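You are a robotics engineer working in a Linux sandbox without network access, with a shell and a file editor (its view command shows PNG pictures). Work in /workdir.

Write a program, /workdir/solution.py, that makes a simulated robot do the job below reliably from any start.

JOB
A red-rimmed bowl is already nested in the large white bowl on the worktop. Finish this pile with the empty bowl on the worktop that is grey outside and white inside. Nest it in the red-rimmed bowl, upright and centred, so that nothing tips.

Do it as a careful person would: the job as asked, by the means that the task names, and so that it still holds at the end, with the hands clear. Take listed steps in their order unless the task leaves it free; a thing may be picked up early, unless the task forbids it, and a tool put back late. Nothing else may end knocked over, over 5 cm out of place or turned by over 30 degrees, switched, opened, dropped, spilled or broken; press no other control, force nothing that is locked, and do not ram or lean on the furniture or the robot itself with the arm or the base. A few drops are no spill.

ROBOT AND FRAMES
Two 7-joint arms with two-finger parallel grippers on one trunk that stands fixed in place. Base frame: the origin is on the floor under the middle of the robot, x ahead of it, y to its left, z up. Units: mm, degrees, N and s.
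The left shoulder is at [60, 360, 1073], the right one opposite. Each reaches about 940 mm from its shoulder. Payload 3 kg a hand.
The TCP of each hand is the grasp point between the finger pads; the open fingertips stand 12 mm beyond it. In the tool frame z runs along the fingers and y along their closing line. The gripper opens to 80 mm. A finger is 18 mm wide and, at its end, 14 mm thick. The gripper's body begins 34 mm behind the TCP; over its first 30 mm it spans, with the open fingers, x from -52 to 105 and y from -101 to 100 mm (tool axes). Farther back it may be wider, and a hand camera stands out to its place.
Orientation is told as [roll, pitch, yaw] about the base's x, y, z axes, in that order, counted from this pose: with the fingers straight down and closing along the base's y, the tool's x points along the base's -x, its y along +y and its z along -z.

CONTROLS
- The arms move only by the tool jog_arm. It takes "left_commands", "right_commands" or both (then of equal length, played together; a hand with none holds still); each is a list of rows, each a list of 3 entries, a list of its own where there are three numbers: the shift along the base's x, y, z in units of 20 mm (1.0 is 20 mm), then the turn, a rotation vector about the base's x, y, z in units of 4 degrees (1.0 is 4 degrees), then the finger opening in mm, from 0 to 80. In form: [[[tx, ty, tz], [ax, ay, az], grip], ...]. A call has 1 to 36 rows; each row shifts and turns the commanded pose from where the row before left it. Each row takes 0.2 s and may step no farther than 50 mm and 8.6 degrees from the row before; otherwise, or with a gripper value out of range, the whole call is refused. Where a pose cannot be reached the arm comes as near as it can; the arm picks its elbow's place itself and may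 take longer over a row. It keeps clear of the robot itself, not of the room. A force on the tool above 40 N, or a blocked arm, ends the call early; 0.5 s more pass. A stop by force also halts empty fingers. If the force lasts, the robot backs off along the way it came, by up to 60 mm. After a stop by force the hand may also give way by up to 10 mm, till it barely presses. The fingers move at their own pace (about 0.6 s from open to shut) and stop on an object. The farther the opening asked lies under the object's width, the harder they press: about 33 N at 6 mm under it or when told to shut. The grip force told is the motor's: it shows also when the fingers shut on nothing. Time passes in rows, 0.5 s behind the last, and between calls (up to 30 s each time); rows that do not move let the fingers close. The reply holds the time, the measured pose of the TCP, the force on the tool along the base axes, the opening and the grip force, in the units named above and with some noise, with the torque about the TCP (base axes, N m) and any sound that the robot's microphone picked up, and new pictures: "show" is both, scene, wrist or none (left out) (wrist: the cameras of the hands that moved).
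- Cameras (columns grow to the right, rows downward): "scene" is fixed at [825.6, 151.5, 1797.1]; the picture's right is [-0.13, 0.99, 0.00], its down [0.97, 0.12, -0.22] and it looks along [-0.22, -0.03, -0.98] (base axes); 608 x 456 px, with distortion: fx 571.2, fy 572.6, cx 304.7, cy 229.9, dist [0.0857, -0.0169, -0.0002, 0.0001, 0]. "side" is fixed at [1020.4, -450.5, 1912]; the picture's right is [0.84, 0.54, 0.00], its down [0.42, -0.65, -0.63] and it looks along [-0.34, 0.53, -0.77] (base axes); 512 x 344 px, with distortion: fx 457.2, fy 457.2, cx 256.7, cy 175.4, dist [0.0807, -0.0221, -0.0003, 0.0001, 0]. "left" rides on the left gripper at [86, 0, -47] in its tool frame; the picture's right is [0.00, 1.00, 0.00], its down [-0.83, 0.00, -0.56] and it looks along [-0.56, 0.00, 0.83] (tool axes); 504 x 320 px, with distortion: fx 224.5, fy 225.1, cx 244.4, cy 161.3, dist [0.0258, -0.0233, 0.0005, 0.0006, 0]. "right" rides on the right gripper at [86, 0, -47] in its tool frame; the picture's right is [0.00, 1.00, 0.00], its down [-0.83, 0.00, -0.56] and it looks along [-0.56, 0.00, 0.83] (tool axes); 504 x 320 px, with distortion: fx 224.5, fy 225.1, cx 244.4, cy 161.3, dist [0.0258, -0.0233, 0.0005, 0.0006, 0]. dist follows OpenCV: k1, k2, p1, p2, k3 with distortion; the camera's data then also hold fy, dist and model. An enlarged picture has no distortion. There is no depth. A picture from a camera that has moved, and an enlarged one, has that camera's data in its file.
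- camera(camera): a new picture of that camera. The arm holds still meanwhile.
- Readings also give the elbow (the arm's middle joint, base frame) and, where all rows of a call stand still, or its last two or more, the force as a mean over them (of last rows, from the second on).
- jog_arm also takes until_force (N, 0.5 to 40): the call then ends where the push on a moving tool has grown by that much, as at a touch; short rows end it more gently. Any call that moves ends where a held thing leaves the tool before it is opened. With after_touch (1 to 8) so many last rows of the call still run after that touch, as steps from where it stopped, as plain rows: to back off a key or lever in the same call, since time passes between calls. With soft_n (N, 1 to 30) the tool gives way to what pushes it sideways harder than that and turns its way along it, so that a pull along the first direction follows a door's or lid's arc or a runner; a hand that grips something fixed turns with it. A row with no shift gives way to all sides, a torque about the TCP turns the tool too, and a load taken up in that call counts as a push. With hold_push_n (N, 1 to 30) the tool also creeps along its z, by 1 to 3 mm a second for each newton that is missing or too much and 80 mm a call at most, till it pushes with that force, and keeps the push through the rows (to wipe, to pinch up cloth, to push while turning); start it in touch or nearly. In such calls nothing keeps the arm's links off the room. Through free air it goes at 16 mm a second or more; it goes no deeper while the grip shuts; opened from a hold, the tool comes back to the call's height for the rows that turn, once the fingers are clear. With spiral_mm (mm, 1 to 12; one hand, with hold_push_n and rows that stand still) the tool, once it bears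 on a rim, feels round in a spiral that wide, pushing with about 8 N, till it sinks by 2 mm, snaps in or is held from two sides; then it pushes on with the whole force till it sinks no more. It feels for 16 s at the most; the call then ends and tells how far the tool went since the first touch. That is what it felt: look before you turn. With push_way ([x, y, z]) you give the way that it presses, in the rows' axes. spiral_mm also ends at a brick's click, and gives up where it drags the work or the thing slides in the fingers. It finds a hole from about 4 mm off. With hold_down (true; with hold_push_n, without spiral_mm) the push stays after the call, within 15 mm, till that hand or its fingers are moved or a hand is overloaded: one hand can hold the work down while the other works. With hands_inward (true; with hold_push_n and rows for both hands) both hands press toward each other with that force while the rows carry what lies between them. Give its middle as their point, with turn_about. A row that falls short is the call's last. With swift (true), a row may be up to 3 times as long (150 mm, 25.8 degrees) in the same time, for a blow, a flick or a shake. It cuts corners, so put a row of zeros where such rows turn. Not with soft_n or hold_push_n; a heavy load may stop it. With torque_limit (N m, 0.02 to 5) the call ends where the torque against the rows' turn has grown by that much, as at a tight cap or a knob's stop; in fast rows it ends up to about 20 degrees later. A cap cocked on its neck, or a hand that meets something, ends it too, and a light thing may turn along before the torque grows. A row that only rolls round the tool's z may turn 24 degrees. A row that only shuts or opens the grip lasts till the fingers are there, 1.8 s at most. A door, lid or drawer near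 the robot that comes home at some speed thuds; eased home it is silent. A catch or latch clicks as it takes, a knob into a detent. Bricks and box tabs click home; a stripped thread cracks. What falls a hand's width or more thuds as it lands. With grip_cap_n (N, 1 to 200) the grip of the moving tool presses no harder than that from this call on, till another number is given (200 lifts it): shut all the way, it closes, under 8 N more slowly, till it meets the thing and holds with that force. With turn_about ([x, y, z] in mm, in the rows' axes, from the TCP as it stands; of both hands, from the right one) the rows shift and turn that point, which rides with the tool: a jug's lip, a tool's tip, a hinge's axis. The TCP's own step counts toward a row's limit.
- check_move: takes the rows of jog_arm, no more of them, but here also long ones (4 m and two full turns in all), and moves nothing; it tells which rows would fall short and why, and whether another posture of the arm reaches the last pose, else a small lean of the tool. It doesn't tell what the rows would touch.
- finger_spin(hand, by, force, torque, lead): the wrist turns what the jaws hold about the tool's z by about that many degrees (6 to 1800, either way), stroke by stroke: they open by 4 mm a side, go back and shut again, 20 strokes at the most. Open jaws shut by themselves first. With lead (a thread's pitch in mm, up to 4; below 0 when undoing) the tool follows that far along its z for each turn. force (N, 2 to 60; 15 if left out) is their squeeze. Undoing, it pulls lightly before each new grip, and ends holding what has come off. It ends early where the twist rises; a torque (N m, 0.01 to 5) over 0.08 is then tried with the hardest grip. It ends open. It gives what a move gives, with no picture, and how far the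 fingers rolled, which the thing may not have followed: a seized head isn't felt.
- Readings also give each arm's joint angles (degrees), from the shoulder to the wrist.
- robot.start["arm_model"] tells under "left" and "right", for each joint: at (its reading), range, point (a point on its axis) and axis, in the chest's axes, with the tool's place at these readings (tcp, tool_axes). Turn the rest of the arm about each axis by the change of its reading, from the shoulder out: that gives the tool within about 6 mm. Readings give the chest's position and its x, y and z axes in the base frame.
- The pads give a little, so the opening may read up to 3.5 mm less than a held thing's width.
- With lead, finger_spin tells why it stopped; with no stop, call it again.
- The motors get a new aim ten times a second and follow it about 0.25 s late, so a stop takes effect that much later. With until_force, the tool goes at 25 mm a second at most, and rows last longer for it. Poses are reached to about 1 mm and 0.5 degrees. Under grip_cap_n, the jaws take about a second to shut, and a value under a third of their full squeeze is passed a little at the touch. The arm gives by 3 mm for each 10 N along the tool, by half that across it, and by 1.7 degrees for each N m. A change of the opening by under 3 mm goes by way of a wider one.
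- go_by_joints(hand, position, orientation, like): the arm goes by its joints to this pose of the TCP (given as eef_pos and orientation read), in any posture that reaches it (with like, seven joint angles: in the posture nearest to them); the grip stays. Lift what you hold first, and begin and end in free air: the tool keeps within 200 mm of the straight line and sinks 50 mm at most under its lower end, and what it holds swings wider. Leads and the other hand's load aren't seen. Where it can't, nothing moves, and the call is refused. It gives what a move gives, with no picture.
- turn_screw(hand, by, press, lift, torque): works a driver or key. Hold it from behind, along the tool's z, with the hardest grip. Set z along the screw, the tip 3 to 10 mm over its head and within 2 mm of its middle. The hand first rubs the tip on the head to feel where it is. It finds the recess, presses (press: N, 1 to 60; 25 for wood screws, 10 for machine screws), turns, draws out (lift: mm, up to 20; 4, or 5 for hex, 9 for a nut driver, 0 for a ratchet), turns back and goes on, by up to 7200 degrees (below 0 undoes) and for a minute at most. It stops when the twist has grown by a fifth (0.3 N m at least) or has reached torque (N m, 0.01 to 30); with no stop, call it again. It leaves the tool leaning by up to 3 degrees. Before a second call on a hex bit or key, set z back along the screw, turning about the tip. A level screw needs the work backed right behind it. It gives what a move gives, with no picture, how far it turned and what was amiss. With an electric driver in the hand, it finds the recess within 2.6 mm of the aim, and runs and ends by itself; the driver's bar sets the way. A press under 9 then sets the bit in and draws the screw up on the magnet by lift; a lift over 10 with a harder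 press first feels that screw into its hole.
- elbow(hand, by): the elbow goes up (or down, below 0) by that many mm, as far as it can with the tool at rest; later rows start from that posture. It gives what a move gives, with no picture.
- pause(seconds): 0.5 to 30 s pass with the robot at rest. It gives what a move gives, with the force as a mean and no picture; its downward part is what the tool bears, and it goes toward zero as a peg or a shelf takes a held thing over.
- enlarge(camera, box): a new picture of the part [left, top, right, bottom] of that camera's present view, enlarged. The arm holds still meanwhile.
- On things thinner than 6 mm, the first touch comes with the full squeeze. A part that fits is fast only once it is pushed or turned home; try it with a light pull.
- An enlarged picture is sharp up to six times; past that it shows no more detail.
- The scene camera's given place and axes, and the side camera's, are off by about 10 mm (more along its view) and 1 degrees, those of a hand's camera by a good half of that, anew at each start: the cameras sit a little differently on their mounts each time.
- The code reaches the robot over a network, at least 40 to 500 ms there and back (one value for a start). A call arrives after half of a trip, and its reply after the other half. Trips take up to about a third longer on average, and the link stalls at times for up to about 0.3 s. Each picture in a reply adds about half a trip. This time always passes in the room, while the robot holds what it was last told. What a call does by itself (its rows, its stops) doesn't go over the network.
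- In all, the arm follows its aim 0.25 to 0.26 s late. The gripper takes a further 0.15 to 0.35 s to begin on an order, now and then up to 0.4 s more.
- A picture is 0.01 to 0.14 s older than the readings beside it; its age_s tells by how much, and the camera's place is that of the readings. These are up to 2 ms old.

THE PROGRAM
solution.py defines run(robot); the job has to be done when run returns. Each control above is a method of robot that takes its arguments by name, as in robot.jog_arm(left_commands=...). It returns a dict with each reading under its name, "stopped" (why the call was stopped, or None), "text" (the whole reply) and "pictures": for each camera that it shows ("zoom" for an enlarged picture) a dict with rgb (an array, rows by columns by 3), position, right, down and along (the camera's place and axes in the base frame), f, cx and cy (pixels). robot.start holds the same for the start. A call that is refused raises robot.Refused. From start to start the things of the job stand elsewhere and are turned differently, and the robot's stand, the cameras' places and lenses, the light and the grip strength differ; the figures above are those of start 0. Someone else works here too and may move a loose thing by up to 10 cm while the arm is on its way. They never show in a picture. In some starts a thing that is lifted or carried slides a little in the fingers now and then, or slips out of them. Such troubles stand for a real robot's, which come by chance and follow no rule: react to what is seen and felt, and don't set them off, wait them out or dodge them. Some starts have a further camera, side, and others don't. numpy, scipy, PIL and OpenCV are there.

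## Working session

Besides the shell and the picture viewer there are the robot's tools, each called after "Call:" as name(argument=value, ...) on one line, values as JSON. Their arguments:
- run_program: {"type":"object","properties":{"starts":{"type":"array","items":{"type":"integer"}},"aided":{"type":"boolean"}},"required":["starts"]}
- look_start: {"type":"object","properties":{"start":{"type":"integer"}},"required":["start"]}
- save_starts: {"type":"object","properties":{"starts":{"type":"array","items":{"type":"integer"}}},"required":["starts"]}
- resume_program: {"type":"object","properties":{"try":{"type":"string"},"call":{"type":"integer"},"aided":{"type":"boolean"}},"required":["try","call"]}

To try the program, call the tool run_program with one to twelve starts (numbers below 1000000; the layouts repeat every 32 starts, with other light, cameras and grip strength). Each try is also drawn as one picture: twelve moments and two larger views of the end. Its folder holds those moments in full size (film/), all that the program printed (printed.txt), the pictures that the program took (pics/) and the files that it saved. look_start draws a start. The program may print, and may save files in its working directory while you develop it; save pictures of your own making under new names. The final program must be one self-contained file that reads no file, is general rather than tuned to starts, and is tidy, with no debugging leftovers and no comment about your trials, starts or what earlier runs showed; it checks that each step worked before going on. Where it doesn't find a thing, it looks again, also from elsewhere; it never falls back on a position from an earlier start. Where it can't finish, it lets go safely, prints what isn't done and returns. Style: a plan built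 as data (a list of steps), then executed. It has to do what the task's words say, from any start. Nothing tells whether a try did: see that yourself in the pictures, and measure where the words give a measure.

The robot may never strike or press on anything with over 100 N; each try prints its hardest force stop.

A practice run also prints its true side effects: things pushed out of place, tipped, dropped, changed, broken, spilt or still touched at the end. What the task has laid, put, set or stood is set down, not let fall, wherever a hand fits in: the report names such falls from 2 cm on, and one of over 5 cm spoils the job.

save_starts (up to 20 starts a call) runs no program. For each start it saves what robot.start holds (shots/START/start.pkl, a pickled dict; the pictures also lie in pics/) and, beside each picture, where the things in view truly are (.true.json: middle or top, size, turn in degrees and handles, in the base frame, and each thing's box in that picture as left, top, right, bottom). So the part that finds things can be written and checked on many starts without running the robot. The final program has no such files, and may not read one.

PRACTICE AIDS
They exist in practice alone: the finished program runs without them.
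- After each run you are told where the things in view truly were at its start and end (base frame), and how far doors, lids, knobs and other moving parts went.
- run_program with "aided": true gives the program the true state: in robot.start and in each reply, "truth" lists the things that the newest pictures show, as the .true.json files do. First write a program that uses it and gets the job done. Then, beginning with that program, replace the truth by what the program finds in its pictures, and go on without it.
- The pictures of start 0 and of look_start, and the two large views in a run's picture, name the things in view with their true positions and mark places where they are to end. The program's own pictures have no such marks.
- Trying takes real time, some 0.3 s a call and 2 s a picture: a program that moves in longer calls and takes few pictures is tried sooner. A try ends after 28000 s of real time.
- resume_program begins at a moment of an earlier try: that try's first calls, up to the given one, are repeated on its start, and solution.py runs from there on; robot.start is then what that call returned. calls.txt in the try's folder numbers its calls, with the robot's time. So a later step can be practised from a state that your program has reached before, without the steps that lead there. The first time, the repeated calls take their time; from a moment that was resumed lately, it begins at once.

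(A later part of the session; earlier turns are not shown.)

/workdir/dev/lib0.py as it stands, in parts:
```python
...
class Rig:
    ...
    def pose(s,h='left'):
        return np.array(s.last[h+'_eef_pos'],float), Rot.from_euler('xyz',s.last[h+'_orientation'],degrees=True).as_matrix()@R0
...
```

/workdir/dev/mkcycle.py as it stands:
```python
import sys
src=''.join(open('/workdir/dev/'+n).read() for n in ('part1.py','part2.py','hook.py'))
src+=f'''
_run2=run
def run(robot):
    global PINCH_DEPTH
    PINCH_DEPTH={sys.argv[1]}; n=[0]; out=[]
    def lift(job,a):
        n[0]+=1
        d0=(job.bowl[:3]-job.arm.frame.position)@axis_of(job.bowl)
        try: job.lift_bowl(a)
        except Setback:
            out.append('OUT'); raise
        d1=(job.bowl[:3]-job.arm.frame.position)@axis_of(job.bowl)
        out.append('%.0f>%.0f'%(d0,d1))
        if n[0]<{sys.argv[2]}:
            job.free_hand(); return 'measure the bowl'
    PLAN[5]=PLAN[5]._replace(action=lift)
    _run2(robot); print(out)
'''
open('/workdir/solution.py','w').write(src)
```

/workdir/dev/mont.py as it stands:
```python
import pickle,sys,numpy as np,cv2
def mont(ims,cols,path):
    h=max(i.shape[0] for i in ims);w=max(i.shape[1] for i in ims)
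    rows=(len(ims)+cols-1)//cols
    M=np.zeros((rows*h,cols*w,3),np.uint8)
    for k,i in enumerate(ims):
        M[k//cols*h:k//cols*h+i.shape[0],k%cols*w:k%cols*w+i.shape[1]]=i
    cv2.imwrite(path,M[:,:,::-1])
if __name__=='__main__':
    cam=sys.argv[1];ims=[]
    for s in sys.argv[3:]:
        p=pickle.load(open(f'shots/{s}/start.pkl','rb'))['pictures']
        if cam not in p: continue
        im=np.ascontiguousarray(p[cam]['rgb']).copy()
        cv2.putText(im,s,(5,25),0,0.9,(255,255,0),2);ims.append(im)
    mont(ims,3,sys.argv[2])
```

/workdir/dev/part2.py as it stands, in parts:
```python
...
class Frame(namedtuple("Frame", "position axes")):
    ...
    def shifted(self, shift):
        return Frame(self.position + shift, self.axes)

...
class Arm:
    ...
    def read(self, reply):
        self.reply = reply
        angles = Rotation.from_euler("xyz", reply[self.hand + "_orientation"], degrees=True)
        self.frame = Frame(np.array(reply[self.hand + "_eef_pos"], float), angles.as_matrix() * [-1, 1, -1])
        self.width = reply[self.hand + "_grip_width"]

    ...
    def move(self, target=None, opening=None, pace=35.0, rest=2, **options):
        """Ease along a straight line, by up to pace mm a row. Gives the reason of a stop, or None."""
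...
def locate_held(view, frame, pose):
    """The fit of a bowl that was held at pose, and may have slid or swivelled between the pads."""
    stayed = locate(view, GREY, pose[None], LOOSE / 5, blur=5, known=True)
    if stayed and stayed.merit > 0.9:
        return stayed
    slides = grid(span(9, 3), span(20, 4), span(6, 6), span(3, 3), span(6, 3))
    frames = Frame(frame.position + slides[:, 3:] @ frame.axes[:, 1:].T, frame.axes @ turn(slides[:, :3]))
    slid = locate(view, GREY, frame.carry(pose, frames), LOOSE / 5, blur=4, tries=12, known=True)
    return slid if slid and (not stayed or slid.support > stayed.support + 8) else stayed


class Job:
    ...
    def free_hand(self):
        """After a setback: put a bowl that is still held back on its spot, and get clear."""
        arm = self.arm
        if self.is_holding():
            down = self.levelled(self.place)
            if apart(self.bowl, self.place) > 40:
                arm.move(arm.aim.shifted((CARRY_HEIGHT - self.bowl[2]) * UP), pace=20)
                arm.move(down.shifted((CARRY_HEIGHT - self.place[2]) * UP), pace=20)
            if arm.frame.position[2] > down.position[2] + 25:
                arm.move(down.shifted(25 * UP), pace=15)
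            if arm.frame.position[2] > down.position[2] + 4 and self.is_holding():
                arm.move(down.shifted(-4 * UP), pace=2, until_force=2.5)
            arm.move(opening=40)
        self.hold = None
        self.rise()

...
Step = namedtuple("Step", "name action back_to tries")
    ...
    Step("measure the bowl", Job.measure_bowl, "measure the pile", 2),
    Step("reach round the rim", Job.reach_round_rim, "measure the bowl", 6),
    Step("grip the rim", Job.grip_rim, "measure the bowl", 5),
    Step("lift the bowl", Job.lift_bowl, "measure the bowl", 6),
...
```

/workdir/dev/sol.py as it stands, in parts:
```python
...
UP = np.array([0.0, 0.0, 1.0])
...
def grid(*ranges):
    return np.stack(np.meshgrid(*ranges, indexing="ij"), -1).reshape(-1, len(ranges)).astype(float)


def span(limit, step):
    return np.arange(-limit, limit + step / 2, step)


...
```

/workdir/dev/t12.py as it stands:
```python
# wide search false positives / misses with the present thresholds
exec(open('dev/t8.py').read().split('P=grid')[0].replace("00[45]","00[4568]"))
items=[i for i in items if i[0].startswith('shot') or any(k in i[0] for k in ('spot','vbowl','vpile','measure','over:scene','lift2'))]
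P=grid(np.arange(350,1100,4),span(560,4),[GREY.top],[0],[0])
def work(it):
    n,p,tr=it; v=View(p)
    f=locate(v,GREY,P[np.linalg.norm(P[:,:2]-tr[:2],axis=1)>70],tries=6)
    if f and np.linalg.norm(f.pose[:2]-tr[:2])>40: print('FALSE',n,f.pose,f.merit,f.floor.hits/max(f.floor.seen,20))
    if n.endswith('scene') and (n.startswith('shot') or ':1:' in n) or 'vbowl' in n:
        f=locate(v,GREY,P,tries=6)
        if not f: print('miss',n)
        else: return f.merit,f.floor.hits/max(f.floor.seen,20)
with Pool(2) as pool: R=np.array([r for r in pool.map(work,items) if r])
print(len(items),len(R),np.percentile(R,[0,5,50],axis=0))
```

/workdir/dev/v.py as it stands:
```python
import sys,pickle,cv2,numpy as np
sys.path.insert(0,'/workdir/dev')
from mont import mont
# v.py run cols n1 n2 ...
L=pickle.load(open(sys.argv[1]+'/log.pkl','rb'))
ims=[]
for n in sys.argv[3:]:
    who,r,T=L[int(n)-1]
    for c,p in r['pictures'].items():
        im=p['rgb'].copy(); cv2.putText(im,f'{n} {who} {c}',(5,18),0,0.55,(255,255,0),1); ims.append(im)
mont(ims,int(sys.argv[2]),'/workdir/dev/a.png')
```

Call:
run_program(starts=[0,2,12,67,71], aided=true)

```text
start 0: the program ran to its end; ended at 282 s after 84 calls; force stops 0; side effects: none; picture: runs/011_start0/film.png
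truly, at the start (base frame, mm): cereal bowl middle [724.0, 321.0, 884.0], turned 93.0 degrees; noodle bowl top [834.0, 57.0, 865.0], turned -45.0 degrees; dark red dishcloth middle [530.0, 414.0, 860.0], its own corners [[441.0, 416.0, 857.0], [528.0, 327.0, 857.0], [534.0, 329.0, 863.0], [444.0, 416.0, 863.0]], 52% lying open; domed steel lid middle [449.0, 594.0, 963.0], turned -45.0 degrees; dark steel tray middle [512.0, 556.0, 858.0], turned -45.0 degrees; chopper cord middle [495.0, 677.0, 955.0]; shallow steel pan middle [449.0, 594.0, 896.0], turned -45.0 degrees; chopper plug middle [906.0, 511.0, 928.0], turned -45.0 degrees
truly, at the end (base frame, mm): cereal bowl middle [831.0, 57.0, 908.0], turned 176.0 degrees; noodle bowl top [832.0, 57.0, 865.0], turned -45.0 degrees; domed steel lid middle [449.0, 594.0, 963.0], turned -45.0 degrees; dark red dishcloth middle [530.0, 414.0, 860.0], its own corners [[441.0, 416.0, 857.0], [528.0, 327.0, 857.0], [534.0, 329.0, 863.0], [444.0, 416.0, 863.0]], 52% lying open; shallow steel pan middle [449.0, 594.0, 896.0], turned -45.0 degrees; chopper cord middle [495.0, 677.0, 955.0]; dark steel tray middle [512.0, 556.0, 858.0], turned -45.0 degrees
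truly, parts that move: top right drawer unit drawer slides from 0 (shut) to 495 (open) mm: 0 at the start, 0 to 0 on the way, 0 at the end; second right drawer unit drawer slides from 0 (shut) to 495 (open) mm: 0 at the start, 0 to 0 on the way, 0 at the end
Setback at 'carry it to the pile': can't see how the bowl sits in the fingers
Nested: the grey bowl leans by 0.8 degrees and is 2.4 mm off the middle.
['3>-3', '3>2', '3>1', '1>1', '3>3', '3>4']

start 2: the program ran to its end; ended at 226 s after 78 calls; force stops 0; side effects: none; picture: runs/011_start2/film.png
truly, at the start (base frame, mm): cereal bowl middle [701.0, 268.0, 884.0], turned -142.0 degrees; noodle bowl top [870.0, 22.0, 865.0], turned -45.0 degrees; dark red dishcloth middle [565.0, 379.0, 860.0], its own corners [[476.0, 381.0, 857.0], [564.0, 292.0, 857.0], [569.0, 294.0, 863.0], [480.0, 381.0, 863.0]], 52% lying open; domed steel lid middle [485.0, 559.0, 963.0], turned -45.0 degrees; shallow steel pan middle [485.0, 559.0, 896.0], turned -45.0 degrees; dark steel tray middle [547.0, 521.0, 858.0], turned -45.0 degrees; chopper cord middle [530.0, 642.0, 955.0]
truly, at the end (base frame, mm): cereal bowl middle [868.0, 23.0, 908.0], turned -45.0 degrees; noodle bowl top [867.0, 23.0, 865.0], turned -45.0 degrees; domed steel lid middle [485.0, 559.0, 963.0], turned -45.0 degrees; dark red dishcloth middle [565.0, 379.0, 860.0], its own corners [[476.0, 381.0, 857.0], [564.0, 292.0, 857.0], [569.0, 294.0, 863.0], [480.0, 381.0, 863.0]], 52% lying open; shallow steel pan middle [485.0, 559.0, 896.0], turned -45.0 degrees; chopper cord middle [530.0, 642.0, 955.0]; dark steel tray middle [547.0, 521.0, 858.0], turned -45.0 degrees
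truly, parts that move: top right drawer unit drawer slides from 0 (shut) to 495 (open) mm: 0 at the start, 0 to 0 on the way, 0 at the end; second right drawer unit drawer slides from 0 (shut) to 495 (open) mm: 0 at the start, 0 to 0 on the way, 0 at the end
Setback at 'lift the bowl': stopped in row 8 (left hand): the held thing left the tool; the commanded pose is now the measured one
Nested: the grey bowl leans by 1.2 degrees and is 0.6 mm off the middle.
['5>-5', '4>-1', '4>4', '4>4', 'OUT', '3>3']

start 12: the program ran to its end; ended at 281 s after 97 calls; force stops 1, the hardest at 40 N; side effects: none; picture: runs/011_start12/film.png
truly, at the start (base frame, mm): cereal bowl middle [612.0, 195.0, 884.0], turned 144.0 degrees; noodle bowl top [834.0, 57.0, 865.0], turned -45.0 degrees; dark red dishcloth middle [530.0, 414.0, 860.0], its own corners [[441.0, 416.0, 857.0], [528.0, 327.0, 857.0], [534.0, 329.0, 863.0], [444.0, 416.0, 863.0]], 52% lying open; domed steel lid middle [450.0, 594.0, 963.0], turned -45.0 degrees; dark steel tray middle [512.0, 556.0, 858.0], turned -45.0 degrees
truly, at the end (base frame, mm): cereal bowl middle [831.0, 58.0, 908.0], turned -165.0 degrees; noodle bowl top [831.0, 58.0, 865.0], turned -45.0 degrees; domed steel lid middle [450.0, 594.0, 963.0], turned -45.0 degrees; dark red dishcloth middle [530.0, 414.0, 860.0], its own corners [[441.0, 416.0, 857.0], [528.0, 327.0, 857.0], [534.0, 329.0, 863.0], [444.0, 416.0, 863.0]], 52% lying open; shallow steel pan middle [450.0, 594.0, 896.0], turned -45.0 degrees; chopper cord middle [495.0, 677.0, 955.0]; dark steel tray middle [512.0, 556.0, 858.0], turned -45.0 degrees
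truly, parts that move: top right drawer unit drawer slides from 0 (shut) to 495 (open) mm: 0 at the start, 0 to 0 on the way, 0 at the end; cooker power key slides from 0 (shut) to 2 (open) mm: -0 at the start, -0 to -0 on the way, -0 at the end; cooker more key slides from 0 (shut) to 2 (open) mm: -0 at the start, -0 to -0 on the way, -0 at the end; second right drawer unit drawer slides from 0 (shut) to 495 (open) mm: 0 at the start, 0 to 0 on the way, 0 at the end
Setback at 'lift the bowl': stopped in row 10 (left hand): the held thing left the tool; the commanded pose is now the measured one
Setback at 'lift the bowl': stopped in row 10 (left hand): the held thing left the tool; the commanded pose is now the measured one
Setback at 'carry it to the pile': stopped in row 10 (left hand): the held thing left the tool; the commanded pose is now the measured one
Setback at 'lift the bowl': stopped in row 5 (left hand): the force on the tool passed its limit at 40 N (the readings are from after the stop); the commanded pose is now the measured one
Setback at 'lift the bowl': stopped in row 7 (left hand): the held thing left the tool; the commanded pose is now the measured one
Setback at 'lift the bowl': stopped in row 8 (left hand): the held thing left the tool; the commanded pose is now the measured one
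Nested: the grey bowl leans by 0.2 degrees and is 1.1 mm off the middle.
['3>3', '4>4', 'OUT', 'OUT', '3>3', 'OUT', 'OUT', 'OUT', '5>3']

start 67: the program ran to its end; ended at 193 s after 64 calls; force stops 0; side effects: none; picture: runs/011_start67/film.png
truly, at the start (base frame, mm): cereal bowl middle [688.0, 151.0, 884.0], turned -27.0 degrees; noodle bowl top [870.0, 21.0, 865.0], turned -45.0 degrees; domed steel lid middle [485.0, 559.0, 963.0], turned -45.0 degrees; dark red dishcloth middle [565.0, 378.0, 860.0], its own corners [[476.0, 381.0, 857.0], [564.0, 292.0, 857.0], [569.0, 294.0, 863.0], [480.0, 381.0, 863.0]], 52% lying open; chopper cord middle [530.0, 641.0, 955.0]; shallow steel pan middle [485.0, 559.0, 896.0], turned -45.0 degrees
truly, at the end (base frame, mm): cereal bowl middle [869.0, 22.0, 909.0], turned 55.0 degrees; noodle bowl top [867.0, 23.0, 865.0], turned -45.0 degrees; domed steel lid middle [485.0, 559.0, 963.0], turned -45.0 degrees; dark red dishcloth middle [565.0, 378.0, 860.0], its own corners [[476.0, 381.0, 857.0], [564.0, 292.0, 857.0], [569.0, 294.0, 863.0], [480.0, 381.0, 863.0]], 52% lying open; chopper cord middle [530.0, 641.0, 955.0]; shallow steel pan middle [485.0, 559.0, 896.0], turned -45.0 degrees; dark steel tray middle [547.0, 520.0, 858.0], turned -45.0 degrees; cooker power key middle [275.0, 578.0, 910.0], slid to -0.0 (shut 0.0, open 2.0)
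truly, parts that move: top right drawer unit drawer slides from 0 (shut) to 495 (open) mm: 0 at the start, 0 to 0 on the way, 0 at the end; second right drawer unit drawer slides from 0 (shut) to 495 (open) mm: 0 at the start, 0 to 0 on the way, 0 at the end; cooker power key slides from 0 (shut) to 2 (open) mm: -0 at the start, -0 to -0 on the way, -0 at the end
Nested: the grey bowl leans by 1.5 degrees and is 0.4 mm off the middle.
['5>5', '5>0', '4>4', '4>4', '4>6']

start 71: the program ran to its end; ended at 195 s after 67 calls; force stops 0; side effects: none; picture: runs/011_start71/film.png
truly, at the start (base frame, mm): cereal bowl middle [629.0, 222.0, 884.0], turned 99.0 degrees; noodle bowl top [870.0, 92.0, 865.0], turned -45.0 degrees; dark red dishcloth middle [565.0, 449.0, 860.0], its own corners [[476.0, 452.0, 857.0], [564.0, 362.0, 857.0], [569.0, 365.0, 863.0], [480.0, 452.0, 863.0]], 52% lying open; domed steel lid middle [485.0, 629.0, 963.0], turned -45.0 degrees; shallow steel pan middle [485.0, 629.0, 896.0], turned -45.0 degrees; dark steel tray middle [547.0, 591.0, 858.0], turned -45.0 degrees; chopper cord middle [530.0, 712.0, 955.0]; cooker power key middle [275.0, 648.0, 910.0], slid to -0.0 (shut 0.0, open 2.0)
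truly, at the end (base frame, mm): cereal bowl middle [867.0, 92.0, 908.0], turned 174.0 degrees; noodle bowl top [867.0, 92.0, 865.0], turned -46.0 degrees; domed steel lid middle [485.0, 629.0, 963.0], turned -45.0 degrees; dark red dishcloth middle [565.0, 449.0, 860.0], its own corners [[476.0, 452.0, 857.0], [564.0, 362.0, 857.0], [569.0, 365.0, 863.0], [480.0, 452.0, 863.0]], 52% lying open; shallow steel pan middle [485.0, 629.0, 896.0], turned -45.0 degrees
truly, parts that move: cooker power key slides from 0 (shut) to 2 (open) mm: -0 at the start, -0 to -0 on the way, -0 at the end; top right drawer unit drawer slides from 0 (shut) to 495 (open) mm: 0 at the start, 0 to 0 on the way, 0 at the end; second right drawer unit drawer slides from 0 (shut) to 495 (open) mm: 0 at the start, 0 to 0 on the way, 0 at the end
Setback at 'lift the bowl': stopped in row 8 (left hand): the held thing left the tool; the commanded pose is now the measured one
Nested: the grey bowl leans by 0.9 degrees and is 1.9 mm off the middle.
['3>3', 'OUT', '3>3', '3>3', '3>3']
```

```bash
cd /workdir && grep -E "^[0-9]+ (grip_rim|lift_bowl|carry|free_hand|lower)" runs/011_start12/log.txt | cut -c1-200; echo; grep -E -A2 "^[0-9]+ (carry)" runs/011_start0/log.txt | cut -c1-200; grep -B8 -m1 -E "^[0-9]+ (carry)" runs/011_start0/log.txt | cut -c1-200; python dev/mkcycle.py 12.0 5
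```

```text
10 grip_rim t34 [551.6 231.3 914.8] [  18.0   -0.2 -121.6] F [ 0.1 -0.3 -0.1] w 3.6  | [611.0, 192.0, 884.0] 1 [834.0, 57.0, 865.0] 0
11 lift_bowl<lift t36 [550.8 232.2 925.5] [  17.7    0.0 -121.6] F [-0.1  0.1 -3.5] w 3.6  | [610.0, 193.0, 894.0] 1 [834.0, 57.0, 865.0] 0
12 lift_bowl<lift t39 [ 551.4  232.0 1031.2] [  18.0    0.0 -121.6] F [ 0.0 -0.0 -3.2] w 3.6  | [611.0, 193.0, 1000.0] 1 [834.0, 57.0, 865.0] 0
13 free_hand<lift t42 [542.6 215.5 939.4] [  17.4   -0.5 -104.1] F [ 0.0  0.2 -3.1] w 3.2  | [612.0, 196.0, 904.0] 1 [834.0, 57.0, 865.0] 0
14 free_hand<lift t46 [543.3 214.6 919.5] [  17.5   -0.5 -104.1] F [-1.0 -0.8 -2.9] w 3.2  the force on the tool cha | [613.0, 195.0, 885.0] 1 [834.0, 57.0, 865.0] 0
15 free_hand<lift t48 [543.4 214.6 919.5] [  17.5   -0.5 -104.1] F [-0.3  0.0 -0.2] w 40.1  | [613.0, 196.0, 884.0] 0 [834.0, 57.0, 865.0] 0
21 grip_rim t65 [553.1 233.1 913.3] [  17.9    0.2 -122.2] F [-0.4 -0.1  0.1] w 3.3  | [614.0, 196.0, 884.0] 0 [834.0, 57.0, 865.0] 0
22 lift_bowl<lift t67 [552.6 232.6 926.7] [  18.0    0.2 -122.1] F [ 0.5 -0.1 -2.6] w 3.3  | [613.0, 196.0, 898.0] 1 [834.0, 57.0, 865.0] 0
23 lift_bowl<lift t70 [ 553.3  232.6 1031.4] [  18.0    0.2 -122.1] F [-0.5  0.0 -3.0] w 3.3  | [614.0, 196.0, 1002.0] 0 [834.0, 57.0, 865.0] 0
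24 free_hand<lift t73 [542.3 215.0 937.8] [  17.2    1.0 -107.7] F [ 0.0  0.2 -3.5] w 3.3  | [610.0, 195.0, 908.0] 1 [834.0, 57.0, 865.0] 0
25 free_hand<lift t77 [543.0 215.4 913.7] [  17.6    0.8 -107.5] F [ 0.6 -1.3 -2.0] w 3.3  the force on the tool cha | [611.0, 196.0, 884.0] 0 [834.0, 57.0, 865.0] 0
26 free_hand<lift t79 [543.1 215.3 913.7] [  17.3    1.2 -107.5] F [-0.0  0.1 -0.3] w 40.3  | [611.0, 196.0, 884.0] 0 [834.0, 57.0, 865.0] 0
32 grip_rim t95 [551.3 231.5 914.3] [  17.7    0.4 -121.7] F [-0.3 -0.3 -0.1] w 4.4  | [613.0, 195.0, 884.0] 0 [834.0, 57.0, 865.0] 0
33 lift_bowl<lift t97 [551.7 232.3 926.6] [  17.7    0.3 -121.7] F [-0.2  0.0 -3.0] w 4.4  | [613.0, 196.0, 896.0] 0 [834.0, 57.0, 865.0] 0
34 lift_bowl<lift t100 [ 551.4  233.1 1029.4] [  18.1    0.3 -121.7] F [-0.3 -0.4 -0.5] w 0.1  the held thing left the t | [567.0, 223.0, 884.0] 0 [834.0, 57.0, 865.0] 0
38 grip_rim t112 [514.5 269.6 913.6] [  18.0   -0.1 -131.7] F [0.5 0.4 0.2] w 4.7  | [567.0, 222.0, 884.0] 0 [834.0, 57.0, 865.0] 0
39 lift_bowl<lift t115 [514.1 269.0 924.8] [  17.8    0.1 -131.9] F [ 0.2 -0.3 -3.4] w 4.7  | [567.0, 221.0, 895.0] 1 [834.0, 57.0, 865.0] 0
40 lift_bowl<lift t117 [ 559.0  242.2 1030.1] [  18.1    0.3 -131.8] F [0.2 0.3 0.1] w 0.0  the held thing left the t | [540.0, 249.0, 889.0] 8 [834.0, 57.0, 865.0] 0
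44 grip_rim t130 [477.7 280.3 914.2] [  17.8    0.1 -112.7] F [-0.3 -0.4 -0.2] w 4.6  | [544.0, 253.0, 884.0] 0 [834.0, 57.0, 865.0] 0
45 lift_bowl<lift t132 [477.0 280.3 927.1] [  17.6   -0.1 -112.7] F [-0.1 -0.5 -3.3] w 4.5  | [543.0, 253.0, 896.0] 0 [834.0, 57.0, 865.0] 0
46 lift_bowl<lift t135 [ 546.6  221.9 1030.6] [  17.9   -0.2 -112.6] F [ 0.1 -0.2 -3.3] w 4.7  | [613.0, 195.0, 1000.0] 0 [834.0, 57.0, 865.0] 0
47 carry_to_pile t138 [ 686.8  130.0 1029.7] [  17.2    0.2 -112.2] F [ 1.0 -1.3 -1.8] w 0.0  the held thing left the t | [579.0, 208.0, 888.0] 8 [834.0, 57.0, 865.0] 0
55 grip_rim t166 [529.4 265.3 916.0] [  17.9    0.2 -140.7] F [-0.2 -0.7  0.4] w 3.4  | [577.0, 211.0, 885.0] 1 [834.0, 57.0, 865.0] 0
56 lift_bowl<lift t168 [529.8 265.9 927.0] [  18.2    0.0 -140.5] F [-0.4 -1.2 -2.3] w 3.4  | [577.0, 212.0, 896.0] 1 [834.0, 57.0, 865.0] 0
57 lift_bowl<lift t170 [541.4 261.1 960.9] [  18.4    0.1 -140.4] F [-1.2  1.0  0.4] w 12.5 the force on the tool pass | [575.0, 223.0, 896.0] 27 [834.0, 57.0, 865.0] 0
58 free_hand t172 [544.7 213.6 939.8] [  17.3    1.2 -109.5] F [ 0.2 -0.2  0.0] w 0.1  | [594.0, 198.0, 884.0] 0 [834.0, 57.0, 865.0] 0
59 free_hand t174 [544.6 213.6 939.9] [  17.3    1.2 -109.0] F [0.0 0.2 0.0] w 39.8  | [594.0, 198.0, 884.0] 0 [834.0, 57.0, 865.0] 0
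65 grip_rim t190 [523.9 210.0 913.6] [  18.2   -0.2 -100.7] F [0.3 0.5 0.5] w 3.2  | [593.0, 195.0, 885.0] 1 [834.0, 57.0, 865.0] 0
66 lift_bowl<lift t193 [524.0 210.4 925.7] [  17.8    0.1 -100.7] F [ 1.4 -0.4 -2.6] w 3.3  | [595.0, 196.0, 891.0] 2 [834.0, 57.0, 865.0] 0
67 lift_bowl<lift t195 [ 540.9  209.5 1004.5] [  18.3    0.1 -100.7] F [ 0.0  0.4 -0.2] w 0.0 the held thing left the to | [605.0, 194.0, 884.0] 0 [834.0, 57.0, 865.0] 0
73 grip_rim t210 [544.1 229.3 913.0] [  17.9    0.1 -121.1] F [ 0.1 -0.7  0.1] w 3.3  | [606.0, 195.0, 884.0] 0 [834.0, 57.0, 865.0] 0
74 lift_bowl<lift t213 [543.9 229.3 925.1] [  17.7    0.0 -121.0] F [ 0.0  0.2 -3.8] w 3.3  | [606.0, 195.0, 896.0] 0 [834.0, 57.0, 865.0] 0
75 lift_bowl<lift t215 [ 550.1  229.1 1010.8] [  18.2    0.1 -121.0] F [-0.1  0.4 -0.3] w 0.0 the held thing left the to | [560.0, 224.0, 884.0] 0 [834.0, 57.0, 865.0] 0
81 grip_rim t231 [508.6 270.5 912.9] [  17.8    0.3 -131.5] F [-0.7 -0.1  0.1] w 4.6  | [562.0, 224.0, 884.0] 0 [834.0, 57.0, 865.0] 0
82 lift_bowl<lift t233 [508.3 270.5 924.4] [  18.0    0.0 -131.5] F [ 0.0 -0.1 -2.6] w 4.6  | [561.0, 224.0, 896.0] 0 [834.0, 57.0, 865.0] 0
83 lift_bowl<lift t236 [ 558.9  241.3 1028.6] [  18.0    0.1 -131.5] F [ 0.4 -0.0 -3.0] w 4.6  | [613.0, 194.0, 998.0] 1 [834.0, 57.0, 865.0] 0
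84 carry_to_pile t240 [ 751.5   89.1 1030.0] [  17.3    1.3 -112.1] F [ 0.7 -0.4 -3.1] w 4.6  | [818.0, 63.0, 999.0] 1 [834.0, 57.0, 865.0] 0
85 lower_bowl t245 [768.2  82.9 969.1] [  17.7    1.3 -111.6] F [-0.1 -0.2 -3.3] w 4.6  | [835.0, 58.0, 938.0] 0 [834.0, 57.0, 865.0] 0
86 lower_bowl t247 [769.7  81.6 953.0] [  17.7    1.3 -111.6] F [ 0.1 -0.0 -3.3] w 4.6  | [836.0, 56.0, 922.0] 0 [834.0, 57.0, 865.0] 0
87 lower_bowl t251 [770.3  81.8 944.8] [  18.0    1.2 -111.6] F [ 1.9 -1.3 -2.3] w 4.6  the force on the tool cha | [837.0, 56.0, 914.0] 0 [834.0, 57.0, 865.0] 0

57 carry_to_pile t189 [ 751.7   92.2 1031.7] [  17.1    0.2 -110.9] F [-0.2 -0.3 -3.5] w 4.6  | [808.0, 70.0, 970.0] 18 [834.0, 57.0, 865.0] 0
      see grey 1 None
      see grey 3465 None
--
77 carry_to_pile t254 [ 751.7   88.4 1029.4] [  17.8   -0.6 -112.3] F [ 0.3 -0.1 -3.3] w 4.8  | [818.0, 60.0, 995.0] 1 [834.0, 57.0, 865.0] 0
      see grey 1 [ 818.2   61.1 1028.4   -0.1   -0.7] 0.90 85/98 16/16
      see grey 3465 [ 818.2   61.1 1028.4   -0.1   -0.7] 0.91 86/98 16/16
53 reach_round_rim t175 [658.0 350.5 913.8] [  17.4    0.0 -113.3] F [0.3 0.4 0.1] w 56.1  | [723.0, 321.0, 884.0] 0 [834.0, 57.0, 865.0] 0
      see grey 49 [723.3 321.6 917.9  -0.6   0.1] 0.95 66/71 15/15
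54 grip_rim t178 [658.2 350.3 914.1] [  17.5    0.1 -113.4] F [ 0.5 -0.6  0.5] w 3.1  | [723.0, 321.0, 884.0] 0 [834.0, 57.0, 865.0] 0
      see grey 1 [722.5 321.9 917.8  -0.8   0.3] 0.99 71/72 16/16
55 lift_bowl<lift t181 [657.8 350.9 926.2] [  17.6    0.1 -113.8] F [-1.1  1.0 -3.9] w 3.1  | [722.0, 322.0, 896.0] 0 [834.0, 57.0, 865.0] 0
56 lift_bowl<lift t184 [ 661.7  349.8 1031.8] [  17.7    0.1 -113.8] F [-0.1 -0.5 -2.8] w 3.1  | [726.0, 320.0, 1001.0] 0 [834.0, 57.0, 865.0] 0
      see grey 1 [ 725.3  321.8 1034.6   -0.6    1.1] 0.88 63/76 18/18
      see grey 3465 [ 725.4  320.8 1035.2   -0.4    0.3] 0.98 72/74 16/16
57 carry_to_pile t189 [ 751.7   92.2 1031.7] [  17.1    0.2 -110.9] F [-0.2 -0.3 -3.5] w 4.6  | [808.0, 70.0, 970.0] 18 [834.0, 57.0, 865.0] 0
```

Call:
run_program(starts=[0,2,12,67,71], aided=true)

```text
start 0: the program ran to its end; ended at 134 s after 42 calls; force stops 0; side effects: none; picture: runs/012_start0/film.png
truly, at the start (base frame, mm): cereal bowl middle [724.0, 321.0, 884.0], turned 93.0 degrees; noodle bowl top [834.0, 57.0, 865.0], turned -45.0 degrees; dark red dishcloth middle [530.0, 414.0, 860.0], its own corners [[441.0, 416.0, 857.0], [528.0, 327.0, 857.0], [534.0, 329.0, 863.0], [444.0, 416.0, 863.0]], 52% lying open; domed steel lid middle [449.0, 594.0, 963.0], turned -45.0 degrees; dark steel tray middle [512.0, 556.0, 858.0], turned -45.0 degrees; chopper cord middle [495.0, 677.0, 955.0]; shallow steel pan middle [449.0, 594.0, 896.0], turned -45.0 degrees; chopper plug middle [906.0, 511.0, 928.0], turned -45.0 degrees
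truly, at the end (base frame, mm): cereal bowl middle [743.0, 322.0, 884.0], turned 102.0 degrees; noodle bowl top [834.0, 57.0, 865.0], turned -45.0 degrees; domed steel lid middle [449.0, 594.0, 963.0], turned -45.0 degrees; dark red dishcloth middle [530.0, 414.0, 860.0], its own corners [[441.0, 416.0, 857.0], [528.0, 327.0, 857.0], [534.0, 329.0, 863.0], [444.0, 416.0, 863.0]], 52% lying open; shallow steel pan middle [449.0, 594.0, 896.0], turned -45.0 degrees; chopper cord middle [495.0, 677.0, 955.0]; dark steel tray middle [512.0, 556.0, 858.0], turned -45.0 degrees
truly, parts that move: top right drawer unit drawer slides from 0 (shut) to 495 (open) mm: 0 at the start, 0 to 0 on the way, 0 at the end
Setback at 'grip the rim': the fingers shut to 11.1 mm, not flat on the wall
Setback at 'grip the rim': the fingers shut to 9.8 mm, not flat on the wall
Setback at 'grip the rim': the fingers shut to 10.2 mm, not flat on the wall
Setback at 'grip the rim': the fingers shut to 11.2 mm, not flat on the wall
Setback at 'grip the rim': the fingers shut to 10.7 mm, not flat on the wall
Not done: grip the rim, lift the bowl, carry it to the pile, lower it into the pile, let go, level the bowl, withdraw
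[]

start 2: the program ran to its end; ended at 118 s after 42 calls; force stops 0; side effects: none; picture: runs/012_start2/film.png
truly, at the start (base frame, mm): cereal bowl middle [701.0, 268.0, 884.0], turned -142.0 degrees; noodle bowl top [870.0, 22.0, 865.0], turned -45.0 degrees; dark red dishcloth middle [565.0, 379.0, 860.0], its own corners [[476.0, 381.0, 857.0], [564.0, 292.0, 857.0], [569.0, 294.0, 863.0], [480.0, 381.0, 863.0]], 52% lying open; domed steel lid middle [485.0, 559.0, 963.0], turned -45.0 degrees; shallow steel pan middle [485.0, 559.0, 896.0], turned -45.0 degrees; dark steel tray middle [547.0, 521.0, 858.0], turned -45.0 degrees; chopper cord middle [530.0, 642.0, 955.0]
truly, at the end (base frame, mm): cereal bowl middle [709.0, 267.0, 884.0], turned -139.0 degrees; noodle bowl top [870.0, 22.0, 865.0], turned -45.0 degrees; domed steel lid middle [485.0, 559.0, 963.0], turned -45.0 degrees; dark red dishcloth middle [565.0, 379.0, 860.0], its own corners [[476.0, 381.0, 857.0], [564.0, 292.0, 857.0], [569.0, 294.0, 863.0], [480.0, 381.0, 863.0]], 52% lying open; chopper cord middle [530.0, 642.0, 955.0]; shallow steel pan middle [485.0, 559.0, 896.0], turned -45.0 degrees; dark steel tray middle [547.0, 521.0, 858.0], turned -45.0 degrees
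truly, parts that move: top right drawer unit drawer slides from 0 (shut) to 495 (open) mm: 0 at the start, 0 to 0 on the way, 0 at the end
Setback at 'grip the rim': the fingers shut to 10.7 mm, not flat on the wall
Setback at 'grip the rim': the fingers shut to 11.1 mm, not flat on the wall
Setback at 'grip the rim': the fingers shut to 11.2 mm, not flat on the wall
Setback at 'grip the rim': the fingers shut to 10.5 mm, not flat on the wall
Setback at 'grip the rim': the fingers shut to 10.0 mm, not flat on the wall
Not done: grip the rim, lift the bowl, carry it to the pile, lower it into the pile, let go, level the bowl, withdraw
[]

start 12: the program ran to its end; ended at 123 s after 42 calls; force stops 0; side effects: none; picture: runs/012_start12/film.png
truly, at the start (base frame, mm): cereal bowl middle [612.0, 195.0, 884.0], turned 144.0 degrees; noodle bowl top [834.0, 57.0, 865.0], turned -45.0 degrees; dark red dishcloth middle [530.0, 414.0, 860.0], its own corners [[441.0, 416.0, 857.0], [528.0, 327.0, 857.0], [534.0, 329.0, 863.0], [444.0, 416.0, 863.0]], 52% lying open; domed steel lid middle [450.0, 594.0, 963.0], turned -45.0 degrees; dark steel tray middle [512.0, 556.0, 858.0], turned -45.0 degrees
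truly, at the end (base frame, mm): cereal bowl middle [631.0, 179.0, 884.0], turned 139.0 degrees; noodle bowl top [834.0, 57.0, 865.0], turned -45.0 degrees; domed steel lid middle [450.0, 594.0, 963.0], turned -45.0 degrees; dark red dishcloth middle [530.0, 414.0, 860.0], its own corners [[441.0, 416.0, 857.0], [528.0, 327.0, 857.0], [534.0, 329.0, 863.0], [444.0, 416.0, 863.0]], 52% lying open; shallow steel pan middle [450.0, 594.0, 896.0], turned -45.0 degrees; chopper cord middle [495.0, 677.0, 955.0]; dark steel tray middle [512.0, 556.0, 858.0], turned -45.0 degrees
truly, parts that move: top right drawer unit drawer slides from 0 (shut) to 495 (open) mm: 0 at the start, 0 to 0 on the way, 0 at the end
Setback at 'grip the rim': the fingers shut to 10.2 mm, not flat on the wall
Setback at 'grip the rim': the fingers shut to 11.9 mm, not flat on the wall
Setback at 'grip the rim': the fingers shut to 11.5 mm, not flat on the wall
Setback at 'grip the rim': the fingers shut to 10.0 mm, not flat on the wall
Setback at 'grip the rim': the fingers shut to 9.2 mm, not flat on the wall
Not done: grip the rim, lift the bowl, carry it to the pile, lower it into the pile, let go, level the bowl, withdraw
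[]

start 67: the program ran to its end; ended at 124 s after 42 calls; force stops 0; side effects: none; picture: runs/012_start67/film.png
truly, at the start (base frame, mm): cereal bowl middle [688.0, 151.0, 884.0], turned -27.0 degrees; noodle bowl top [870.0, 21.0, 865.0], turned -45.0 degrees; domed steel lid middle [485.0, 559.0, 963.0], turned -45.0 degrees; dark red dishcloth middle [565.0, 378.0, 860.0], its own corners [[476.0, 381.0, 857.0], [564.0, 292.0, 857.0], [569.0, 294.0, 863.0], [480.0, 381.0, 863.0]], 52% lying open; chopper cord middle [530.0, 641.0, 955.0]; shallow steel pan middle [485.0, 559.0, 896.0], turned -45.0 degrees
truly, at the end (base frame, mm): cereal bowl middle [704.0, 150.0, 884.0], turned -21.0 degrees; noodle bowl top [870.0, 21.0, 865.0], turned -45.0 degrees; domed steel lid middle [485.0, 559.0, 963.0], turned -45.0 degrees; dark red dishcloth middle [565.0, 378.0, 860.0], its own corners [[476.0, 381.0, 857.0], [564.0, 292.0, 857.0], [569.0, 294.0, 863.0], [480.0, 381.0, 863.0]], 52% lying open; chopper cord middle [530.0, 641.0, 955.0]; shallow steel pan middle [485.0, 559.0, 896.0], turned -45.0 degrees; dark steel tray middle [547.0, 520.0, 858.0], turned -45.0 degrees; cooker power key middle [275.0, 578.0, 910.0], slid to -0.0 (shut 0.0, open 2.0)
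truly, parts that move: top right drawer unit drawer slides from 0 (shut) to 495 (open) mm: 0 at the start, 0 to 0 on the way, 0 at the end; cooker power key slides from 0 (shut) to 2 (open) mm: -0 at the start, -0 to -0 on the way, -0 at the end
Setback at 'grip the rim': the fingers shut to 9.7 mm, not flat on the wall
Setback at 'grip the rim': the fingers shut to 11.3 mm, not flat on the wall
Setback at 'grip the rim': the fingers shut to 10.8 mm, not flat on the wall
Setback at 'grip the rim': the fingers shut to 11.1 mm, not flat on the wall
Setback at 'grip the rim': the fingers shut to 11.5 mm, not flat on the wall
Not done: grip the rim, lift the bowl, carry it to the pile, lower it into the pile, let go, level the bowl, withdraw
[]

start 71: the program ran to its end; ended at 115 s after 42 calls; force stops 0; side effects: none; picture: runs/012_start71/film.png
truly, at the start (base frame, mm): cereal bowl middle [629.0, 222.0, 884.0], turned 99.0 degrees; noodle bowl top [870.0, 92.0, 865.0], turned -45.0 degrees; dark red dishcloth middle [565.0, 449.0, 860.0], its own corners [[476.0, 452.0, 857.0], [564.0, 362.0, 857.0], [569.0, 365.0, 863.0], [480.0, 452.0, 863.0]], 52% lying open; domed steel lid middle [485.0, 629.0, 963.0], turned -45.0 degrees; shallow steel pan middle [485.0, 629.0, 896.0], turned -45.0 degrees; dark steel tray middle [547.0, 591.0, 858.0], turned -45.0 degrees; chopper cord middle [530.0, 712.0, 955.0]; cooker power key middle [275.0, 648.0, 910.0], slid to -0.0 (shut 0.0, open 2.0)
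truly, at the end (base frame, mm): cereal bowl middle [648.0, 215.0, 884.0], turned 102.0 degrees; noodle bowl top [870.0, 92.0, 865.0], turned -45.0 degrees; domed steel lid middle [485.0, 629.0, 963.0], turned -45.0 degrees; dark red dishcloth middle [565.0, 449.0, 860.0], its own corners [[476.0, 452.0, 857.0], [564.0, 362.0, 857.0], [569.0, 365.0, 863.0], [480.0, 452.0, 863.0]], 52% lying open; shallow steel pan middle [485.0, 629.0, 896.0], turned -45.0 degrees
truly, parts that move: cooker power key slides from 0 (shut) to 2 (open) mm: -0 at the start, -0 to -0 on the way, -0 at the end; top right drawer unit drawer slides from 0 (shut) to 495 (open) mm: 0 at the start, 0 to 0 on the way, 0 at the end
Setback at 'grip the rim': the fingers shut to 10.0 mm, not flat on the wall
Setback at 'grip the rim': the fingers shut to 11.4 mm, not flat on the wall
Setback at 'grip the rim': the fingers shut to 11.4 mm, not flat on the wall
Setback at 'grip the rim': the fingers shut to 10.2 mm, not flat on the wall
Setback at 'grip the rim': the fingers shut to 9.7 mm, not flat on the wall
Not done: grip the rim, lift the bowl, carry it to the pile, lower it into the pile, let go, level the bowl, withdraw
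[]
```

```bash
cd /workdir && grep -h -E "^[0-9]+ (grip_rim)" runs/012_start{2,67}/log.txt | cut -c1-200; head -60 dev/e3.py; python dev/v.py runs/012_start2 2 9 10; cp dev/a.png dev/b.png; python dev/v.py runs/011_start0 2 56 57
```

```text
10 grip_rim t33 [638.4 300.6 905.1] [  17.7    0.1 -118.3] F [-0.4 -0.2 -0.0] w 10.7  | [703.0, 268.0, 884.0] 0 [870.0, 22.0, 865.0] 0
17 grip_rim t52 [646.6 312.4 905.9] [  17.7    0.0 -128.2] F [0.1 0.0 0.1] w 11.1  | [703.0, 267.0, 885.0] 0 [870.0, 22.0, 865.0] 0
24 grip_rim t72 [636.5 289.5 905.2] [  17.8    0.1 -108.4] F [-0.1  0.2  0.1] w 11.2  | [705.0, 266.0, 884.0] 0 [870.0, 22.0, 865.0] 0
31 grip_rim t90 [658.6 317.7 905.4] [  17.8    0.1 -138.7] F [-0.6 -0.0  0.1] w 10.5  | [707.0, 265.0, 884.0] 0 [870.0, 22.0, 865.0] 0
38 grip_rim t108 [638.1 275.7 904.2] [ 17.8   0.2 -98.4] F [-0.3 -0.3 -0.1] w 10.0  | [709.0, 267.0, 884.0] 0 [870.0, 22.0, 865.0] 0
10 grip_rim t35 [632.1 192.3 906.1] [  17.6    0.0 -125.2] F [-0.1 -0.1  0.0] w 9.7  | [691.0, 151.0, 885.0] 0 [870.0, 21.0, 865.0] 0
17 grip_rim t55 [643.5 201.0 905.9] [  17.6    0.0 -135.9] F [-0.1 -0.2 -0.1] w 11.3  | [694.0, 149.0, 884.0] 0 [870.0, 21.0, 865.0] 0
24 grip_rim t74 [631.9 182.2 908.4] [  17.7    0.1 -116.0] F [ 0.0  0.1 -0.1] w 10.8  | [698.0, 151.0, 886.0] 1 [870.0, 21.0, 865.0] 0
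31 grip_rim t94 [662.0 210.5 906.0] [  17.9    0.0 -147.0] F [-0.6  0.1  0.1] w 11.1  | [700.0, 149.0, 884.0] 0 [870.0, 21.0, 865.0] 0
38 grip_rim t114 [635.2 172.4 906.1] [  17.9    0.0 -107.1] F [-0.2 -0.5 -0.1] w 11.5  | [704.0, 150.0, 884.0] 0 [870.0, 21.0, 865.0] 0
VAR=[(6,0,8,18),(6,0,8,30),(6,0,12,30),(2,0,8,18),(2,0,8,30),(2,0,12,24),(6,-2,8,24),(2,-2,8,24),(-1,0,8,24),(-1,0,12,24),(6,0,12,18),(9,0,8,24)]
KEY=[(688,151),(824,280),(706,253),(665,152),(629,222),(699,81),(736,145),(621,190),(689,162),(612,195),(698,231),(658,218)]
def run(robot):
    g=Rig(robot)
    try: go(g,robot)
    finally: g.save()
def go(g,robot):
    C=lambda: np.array(g.T['cereal bowl']['centre'])
    N=lambda: np.array(g.T['noodle bowl']['top'])
    B=C(); P=N()
    depth,pre,op,wa=VAR[int(np.argmin(np.linalg.norm(np.array(KEY)-B[:2],axis=1)))]; print('PAR',depth,pre,op,wa)
    g.move('park',[480,-380,1250],h='right')
    az=np.degrees(np.arctan2(360-P[1],60-P[0]))
    u,R=grasp_R(az,18,1)
    g.move('vpile',np.array([P[0],P[1],942])+u*72.5-R[:,2]*130+R[:,0]*30,R,40,still=2,show='wrist')
    for k in range(3):
        B=C()
        G=np.array([B[0],B[1],918])+u*72.5+R[:,2]*depth
        g.move('vbowl',G-R[:,2]*130+R[:,0]*30,R,40,still=2,show='wrist')
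        if np.linalg.norm(C()-B)>3: print('moved',B,C()); continue
        g.move('pre',G-R[:,2]*55,R,40,still=2,show='wrist')
        if np.linalg.norm(C()-B)>3: print('moved2',B,C()); continue
        break
    g.move('down',G,R,step=12,still=2,show='wrist')
    g.move('shut',grip=0,still=3,show='wrist')
    r=g.move('lift',G+UP*20,step=8,still=3,show='wrist')
    if r['stopped']: print(r['text'][-300:])
    r=g.move('lift2',G+UP*110,step=20,still=3,show='wrist')
    if r['stopped']: print(r['text'][-300:])
    u,R=grasp_R(az,18-pre,1)
    Bn=C(); p,_=g.pose(); P=N()
    if Bn[2]<950: print('lost'); g.cam('scene','lost'); return
    r=g.move('over',p+[P[0]-Bn[0],P[1]-Bn[1],0],R,step=20,still=3,show='both')
    if r['stopped']: print(r['text'][-300:]); return
    Bn=C(); p,_=g.pose(); P=N()
    r=g.move('lower',p+np.array([P[0],P[1],945])-Bn,step=15,still=3,show='wrist')
    if r['stopped']: print(r['text'][-300:]); return
    Bn=C(); p,_=g.pose()
    g.move('lower2',p+np.array([P[0],P[1],924])-Bn-u*2,step=8,still=5,show='wrist')
    for i in range(12):
        p,_=g.pose()
        g.move('step',p-UP*1.5,still=5)
        if g.last['left_force'][2]>-1.5: break
    a=(C(),g.T['cereal bowl']['tilt'])
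    g.move('open',grip=op,still=5,show='wrist')
    b=(C(),g.T['cereal bowl']['tilt'])
    p,R=g.pose()
    w=np.cos(np.radians(wa))*UP+np.sin(np.radians(wa))*u
    g.move('out',p+w*30,step=3,still=2)
    g.move('vend',np.array([P[0],P[1],942])+u*72.5-R[:,2]*100+R[:,0]*25,R,40,still=2,show='wrist')
    print('touch',a[0]-P,a[1],'open',b[0]-P,b[1],'end',C()-N(),g.T['cereal bowl']['tilt'],'pile',N()-P)
```

View /workdir/dev/a.png

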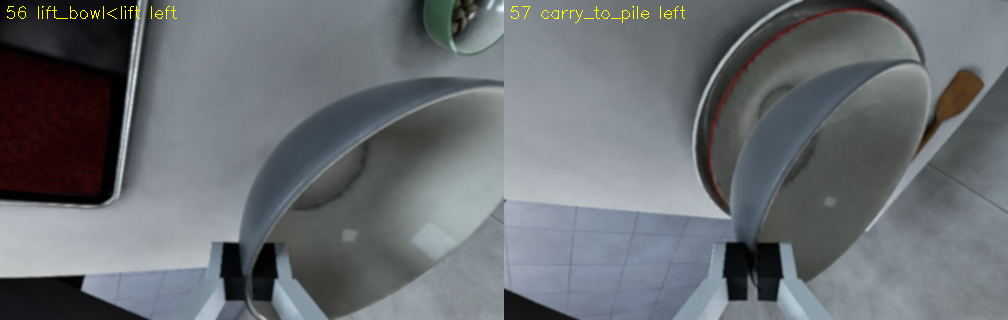

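View /workdir/dev/b.png

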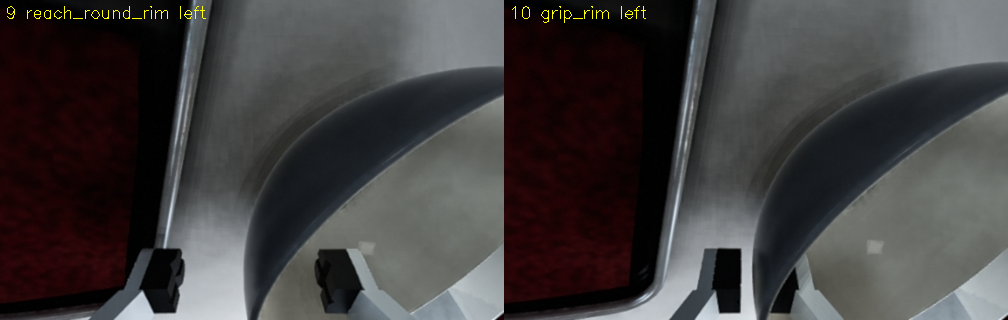

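```bash
cd /workdir && cat > dev/ed.py <<'E'
def edit(p,*pairs):
    s=open(p).read()
    for a,b in pairs:
        assert s.count(a)==1,(s.count(a),a); s=s.replace(a,b)
    open(p,'w').write(s)
E
python - <<'E'
import sys; sys.path.insert(0,'dev')
from ed import edit
edit('dev/part2.py',
('''    slides = grid(span(9, 3), span(20, 4), span(6, 6), span(3, 3), span(6, 3))
''','''    droop = np.sign((pose[:3] - frame.position) @ frame.axes[:, 1]) * np.arange(-9, 25, 3)
    slides = grid(droop, span(20, 4), span(6, 6), span(3, 3), np.arange(-6, 13, 3))
'''),
('''may have slid or swivelled between''','''may have drooped, swivelled or slid between'''),
('''            if arm.frame.position[2] > down.position[2] + 25:
                arm.move(down.shifted(25 * UP), pace=15)''','''            if arm.frame.position[2] > down.position[2] + 40:
                arm.move(down.shifted(40 * UP), pace=15)'''),
('''"measure the bowl", 6),
    Step("carry it to the pile", Job.carry_to_pile, "measure the pile", 6),''','''"measure the bowl", 9),
    Step("carry it to the pile", Job.carry_to_pile, "measure the pile", 7),'''))
E
cat dev/part1.py dev/part2.py > dev/sol.py; time python dev/t13.py '006_*' '008_*' '010_*' '011_*' '007_start7*' '007_start67' '009_start0' 2>&1 | cut -c1-160
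```

```text
240 240 [ 0.03  0.08  0.30  0.18  0.96] [ 0.77  1.11  1.52  0.88  0.04] [ 0.73  0.86  0.90  0.97]
real	1m15.181s
user	2m27.675s
sys	0m0.592s
```

```bash
cd /workdir && python -u dev/t13.py '006_*' '008_*' '010_*' '011_*' '007_*' '009_*' 2>&1 | cut -c1-160; python -u dev/t14.py '006_*' '008_*' '010_*' '011_*' 2>&1 | cut -c1-160 | tail -50
```

```text
010_start2:38:carry_to_pile<act [-3.65  0.37  0.79  0.55  0.86] 71 83 0 0
010_start2:40:carry_to_pile<act [-5.14 -4.66 10.63  8.83  0.84] 40 50 6 6
011_start0:57:carry_to_pile [-1.84  7.10 20.04  7.81  0.73] 72 99 0 0
325 325 [ 0.02  0.06  0.22  0.14  0.96] [ 0.66  0.96  1.31  0.76  0.04] [ 0.73  0.86  0.91  0.98]
006_start37:24:measure_bowl [-2.15 -2.96 -6.11  1.56  0.98  0.96  0.00]
010_start2:53:measure_bowl NONE
010_start2:61:measure_bowl NONE
010_start2:66:measure_bowl NONE
010_start2:67:measure_bowl NONE
010_start2:73:measure_bowl NONE
010_start2:74:measure_bowl NONE
010_start2:80:measure_bowl NONE
010_start2:81:measure_bowl NONE
010_start2:84:measure_bowl NONE
010_start2:88:measure_bowl NONE
010_start2:89:measure_bowl NONE
010_start2:95:measure_bowl NONE
010_start2:102:measure_bowl NONE
010_start2:96:measure_bowl NONE
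010_start2:107:measure_bowl NONE
010_start2:97:measure_bowl NONE
010_start2:108:measure_bowl NONE
010_start2:114:measure_bowl NONE
010_start2:115:measure_bowl NONE
010_start2:121:measure_bowl NONE
010_start2:122:measure_bowl NONE
010_start2:128:measure_bowl NONE
010_start2:129:measure_bowl NONE
010_start2:135:measure_bowl NONE
010_start2:136:measure_bowl NONE
010_start2:137:measure_bowl NONE
010_start2:138:measure_bowl NONE
010_start3:21:measure_bowl [ 1.74 -0.48 -4.80 -8.62  0.74  0.75  0.00]
010_start3:22:reach_round_rim NONE
010_start3:23:reach_round_rim NONE
010_start3:24:reach_round_rim NONE
0 84 [ 0.53 -0.41 -0.44  0.50] [ 0.84  0.91  1.19  1.06] [ 0.74  0.75]
1 71 [ 0.27 -0.19  0.04  0.47] [ 0.61  0.91  0.47  0.25] [ 0.93  0.89]
2 70 [ 0.18  0.18  0.12  0.44] [ 0.73  1.10  0.44  0.21] [ 0.83  0.35]
3 40 [-0.30  0.72  1.21  0.08] [ 0.70  0.97  0.52  0.55] [ 0.92  0.80]
```

```bash
cd /workdir && time python -u dev/t12.py 2>&1 | cut -c1-160 | tail -30
```

```text
361 51 [[ 0.95  0.97]
 [ 0.97  0.99]
 [ 0.99  1.00]]
real	2m50.956s
user	5m36.568s
sys	0m0.769s
```

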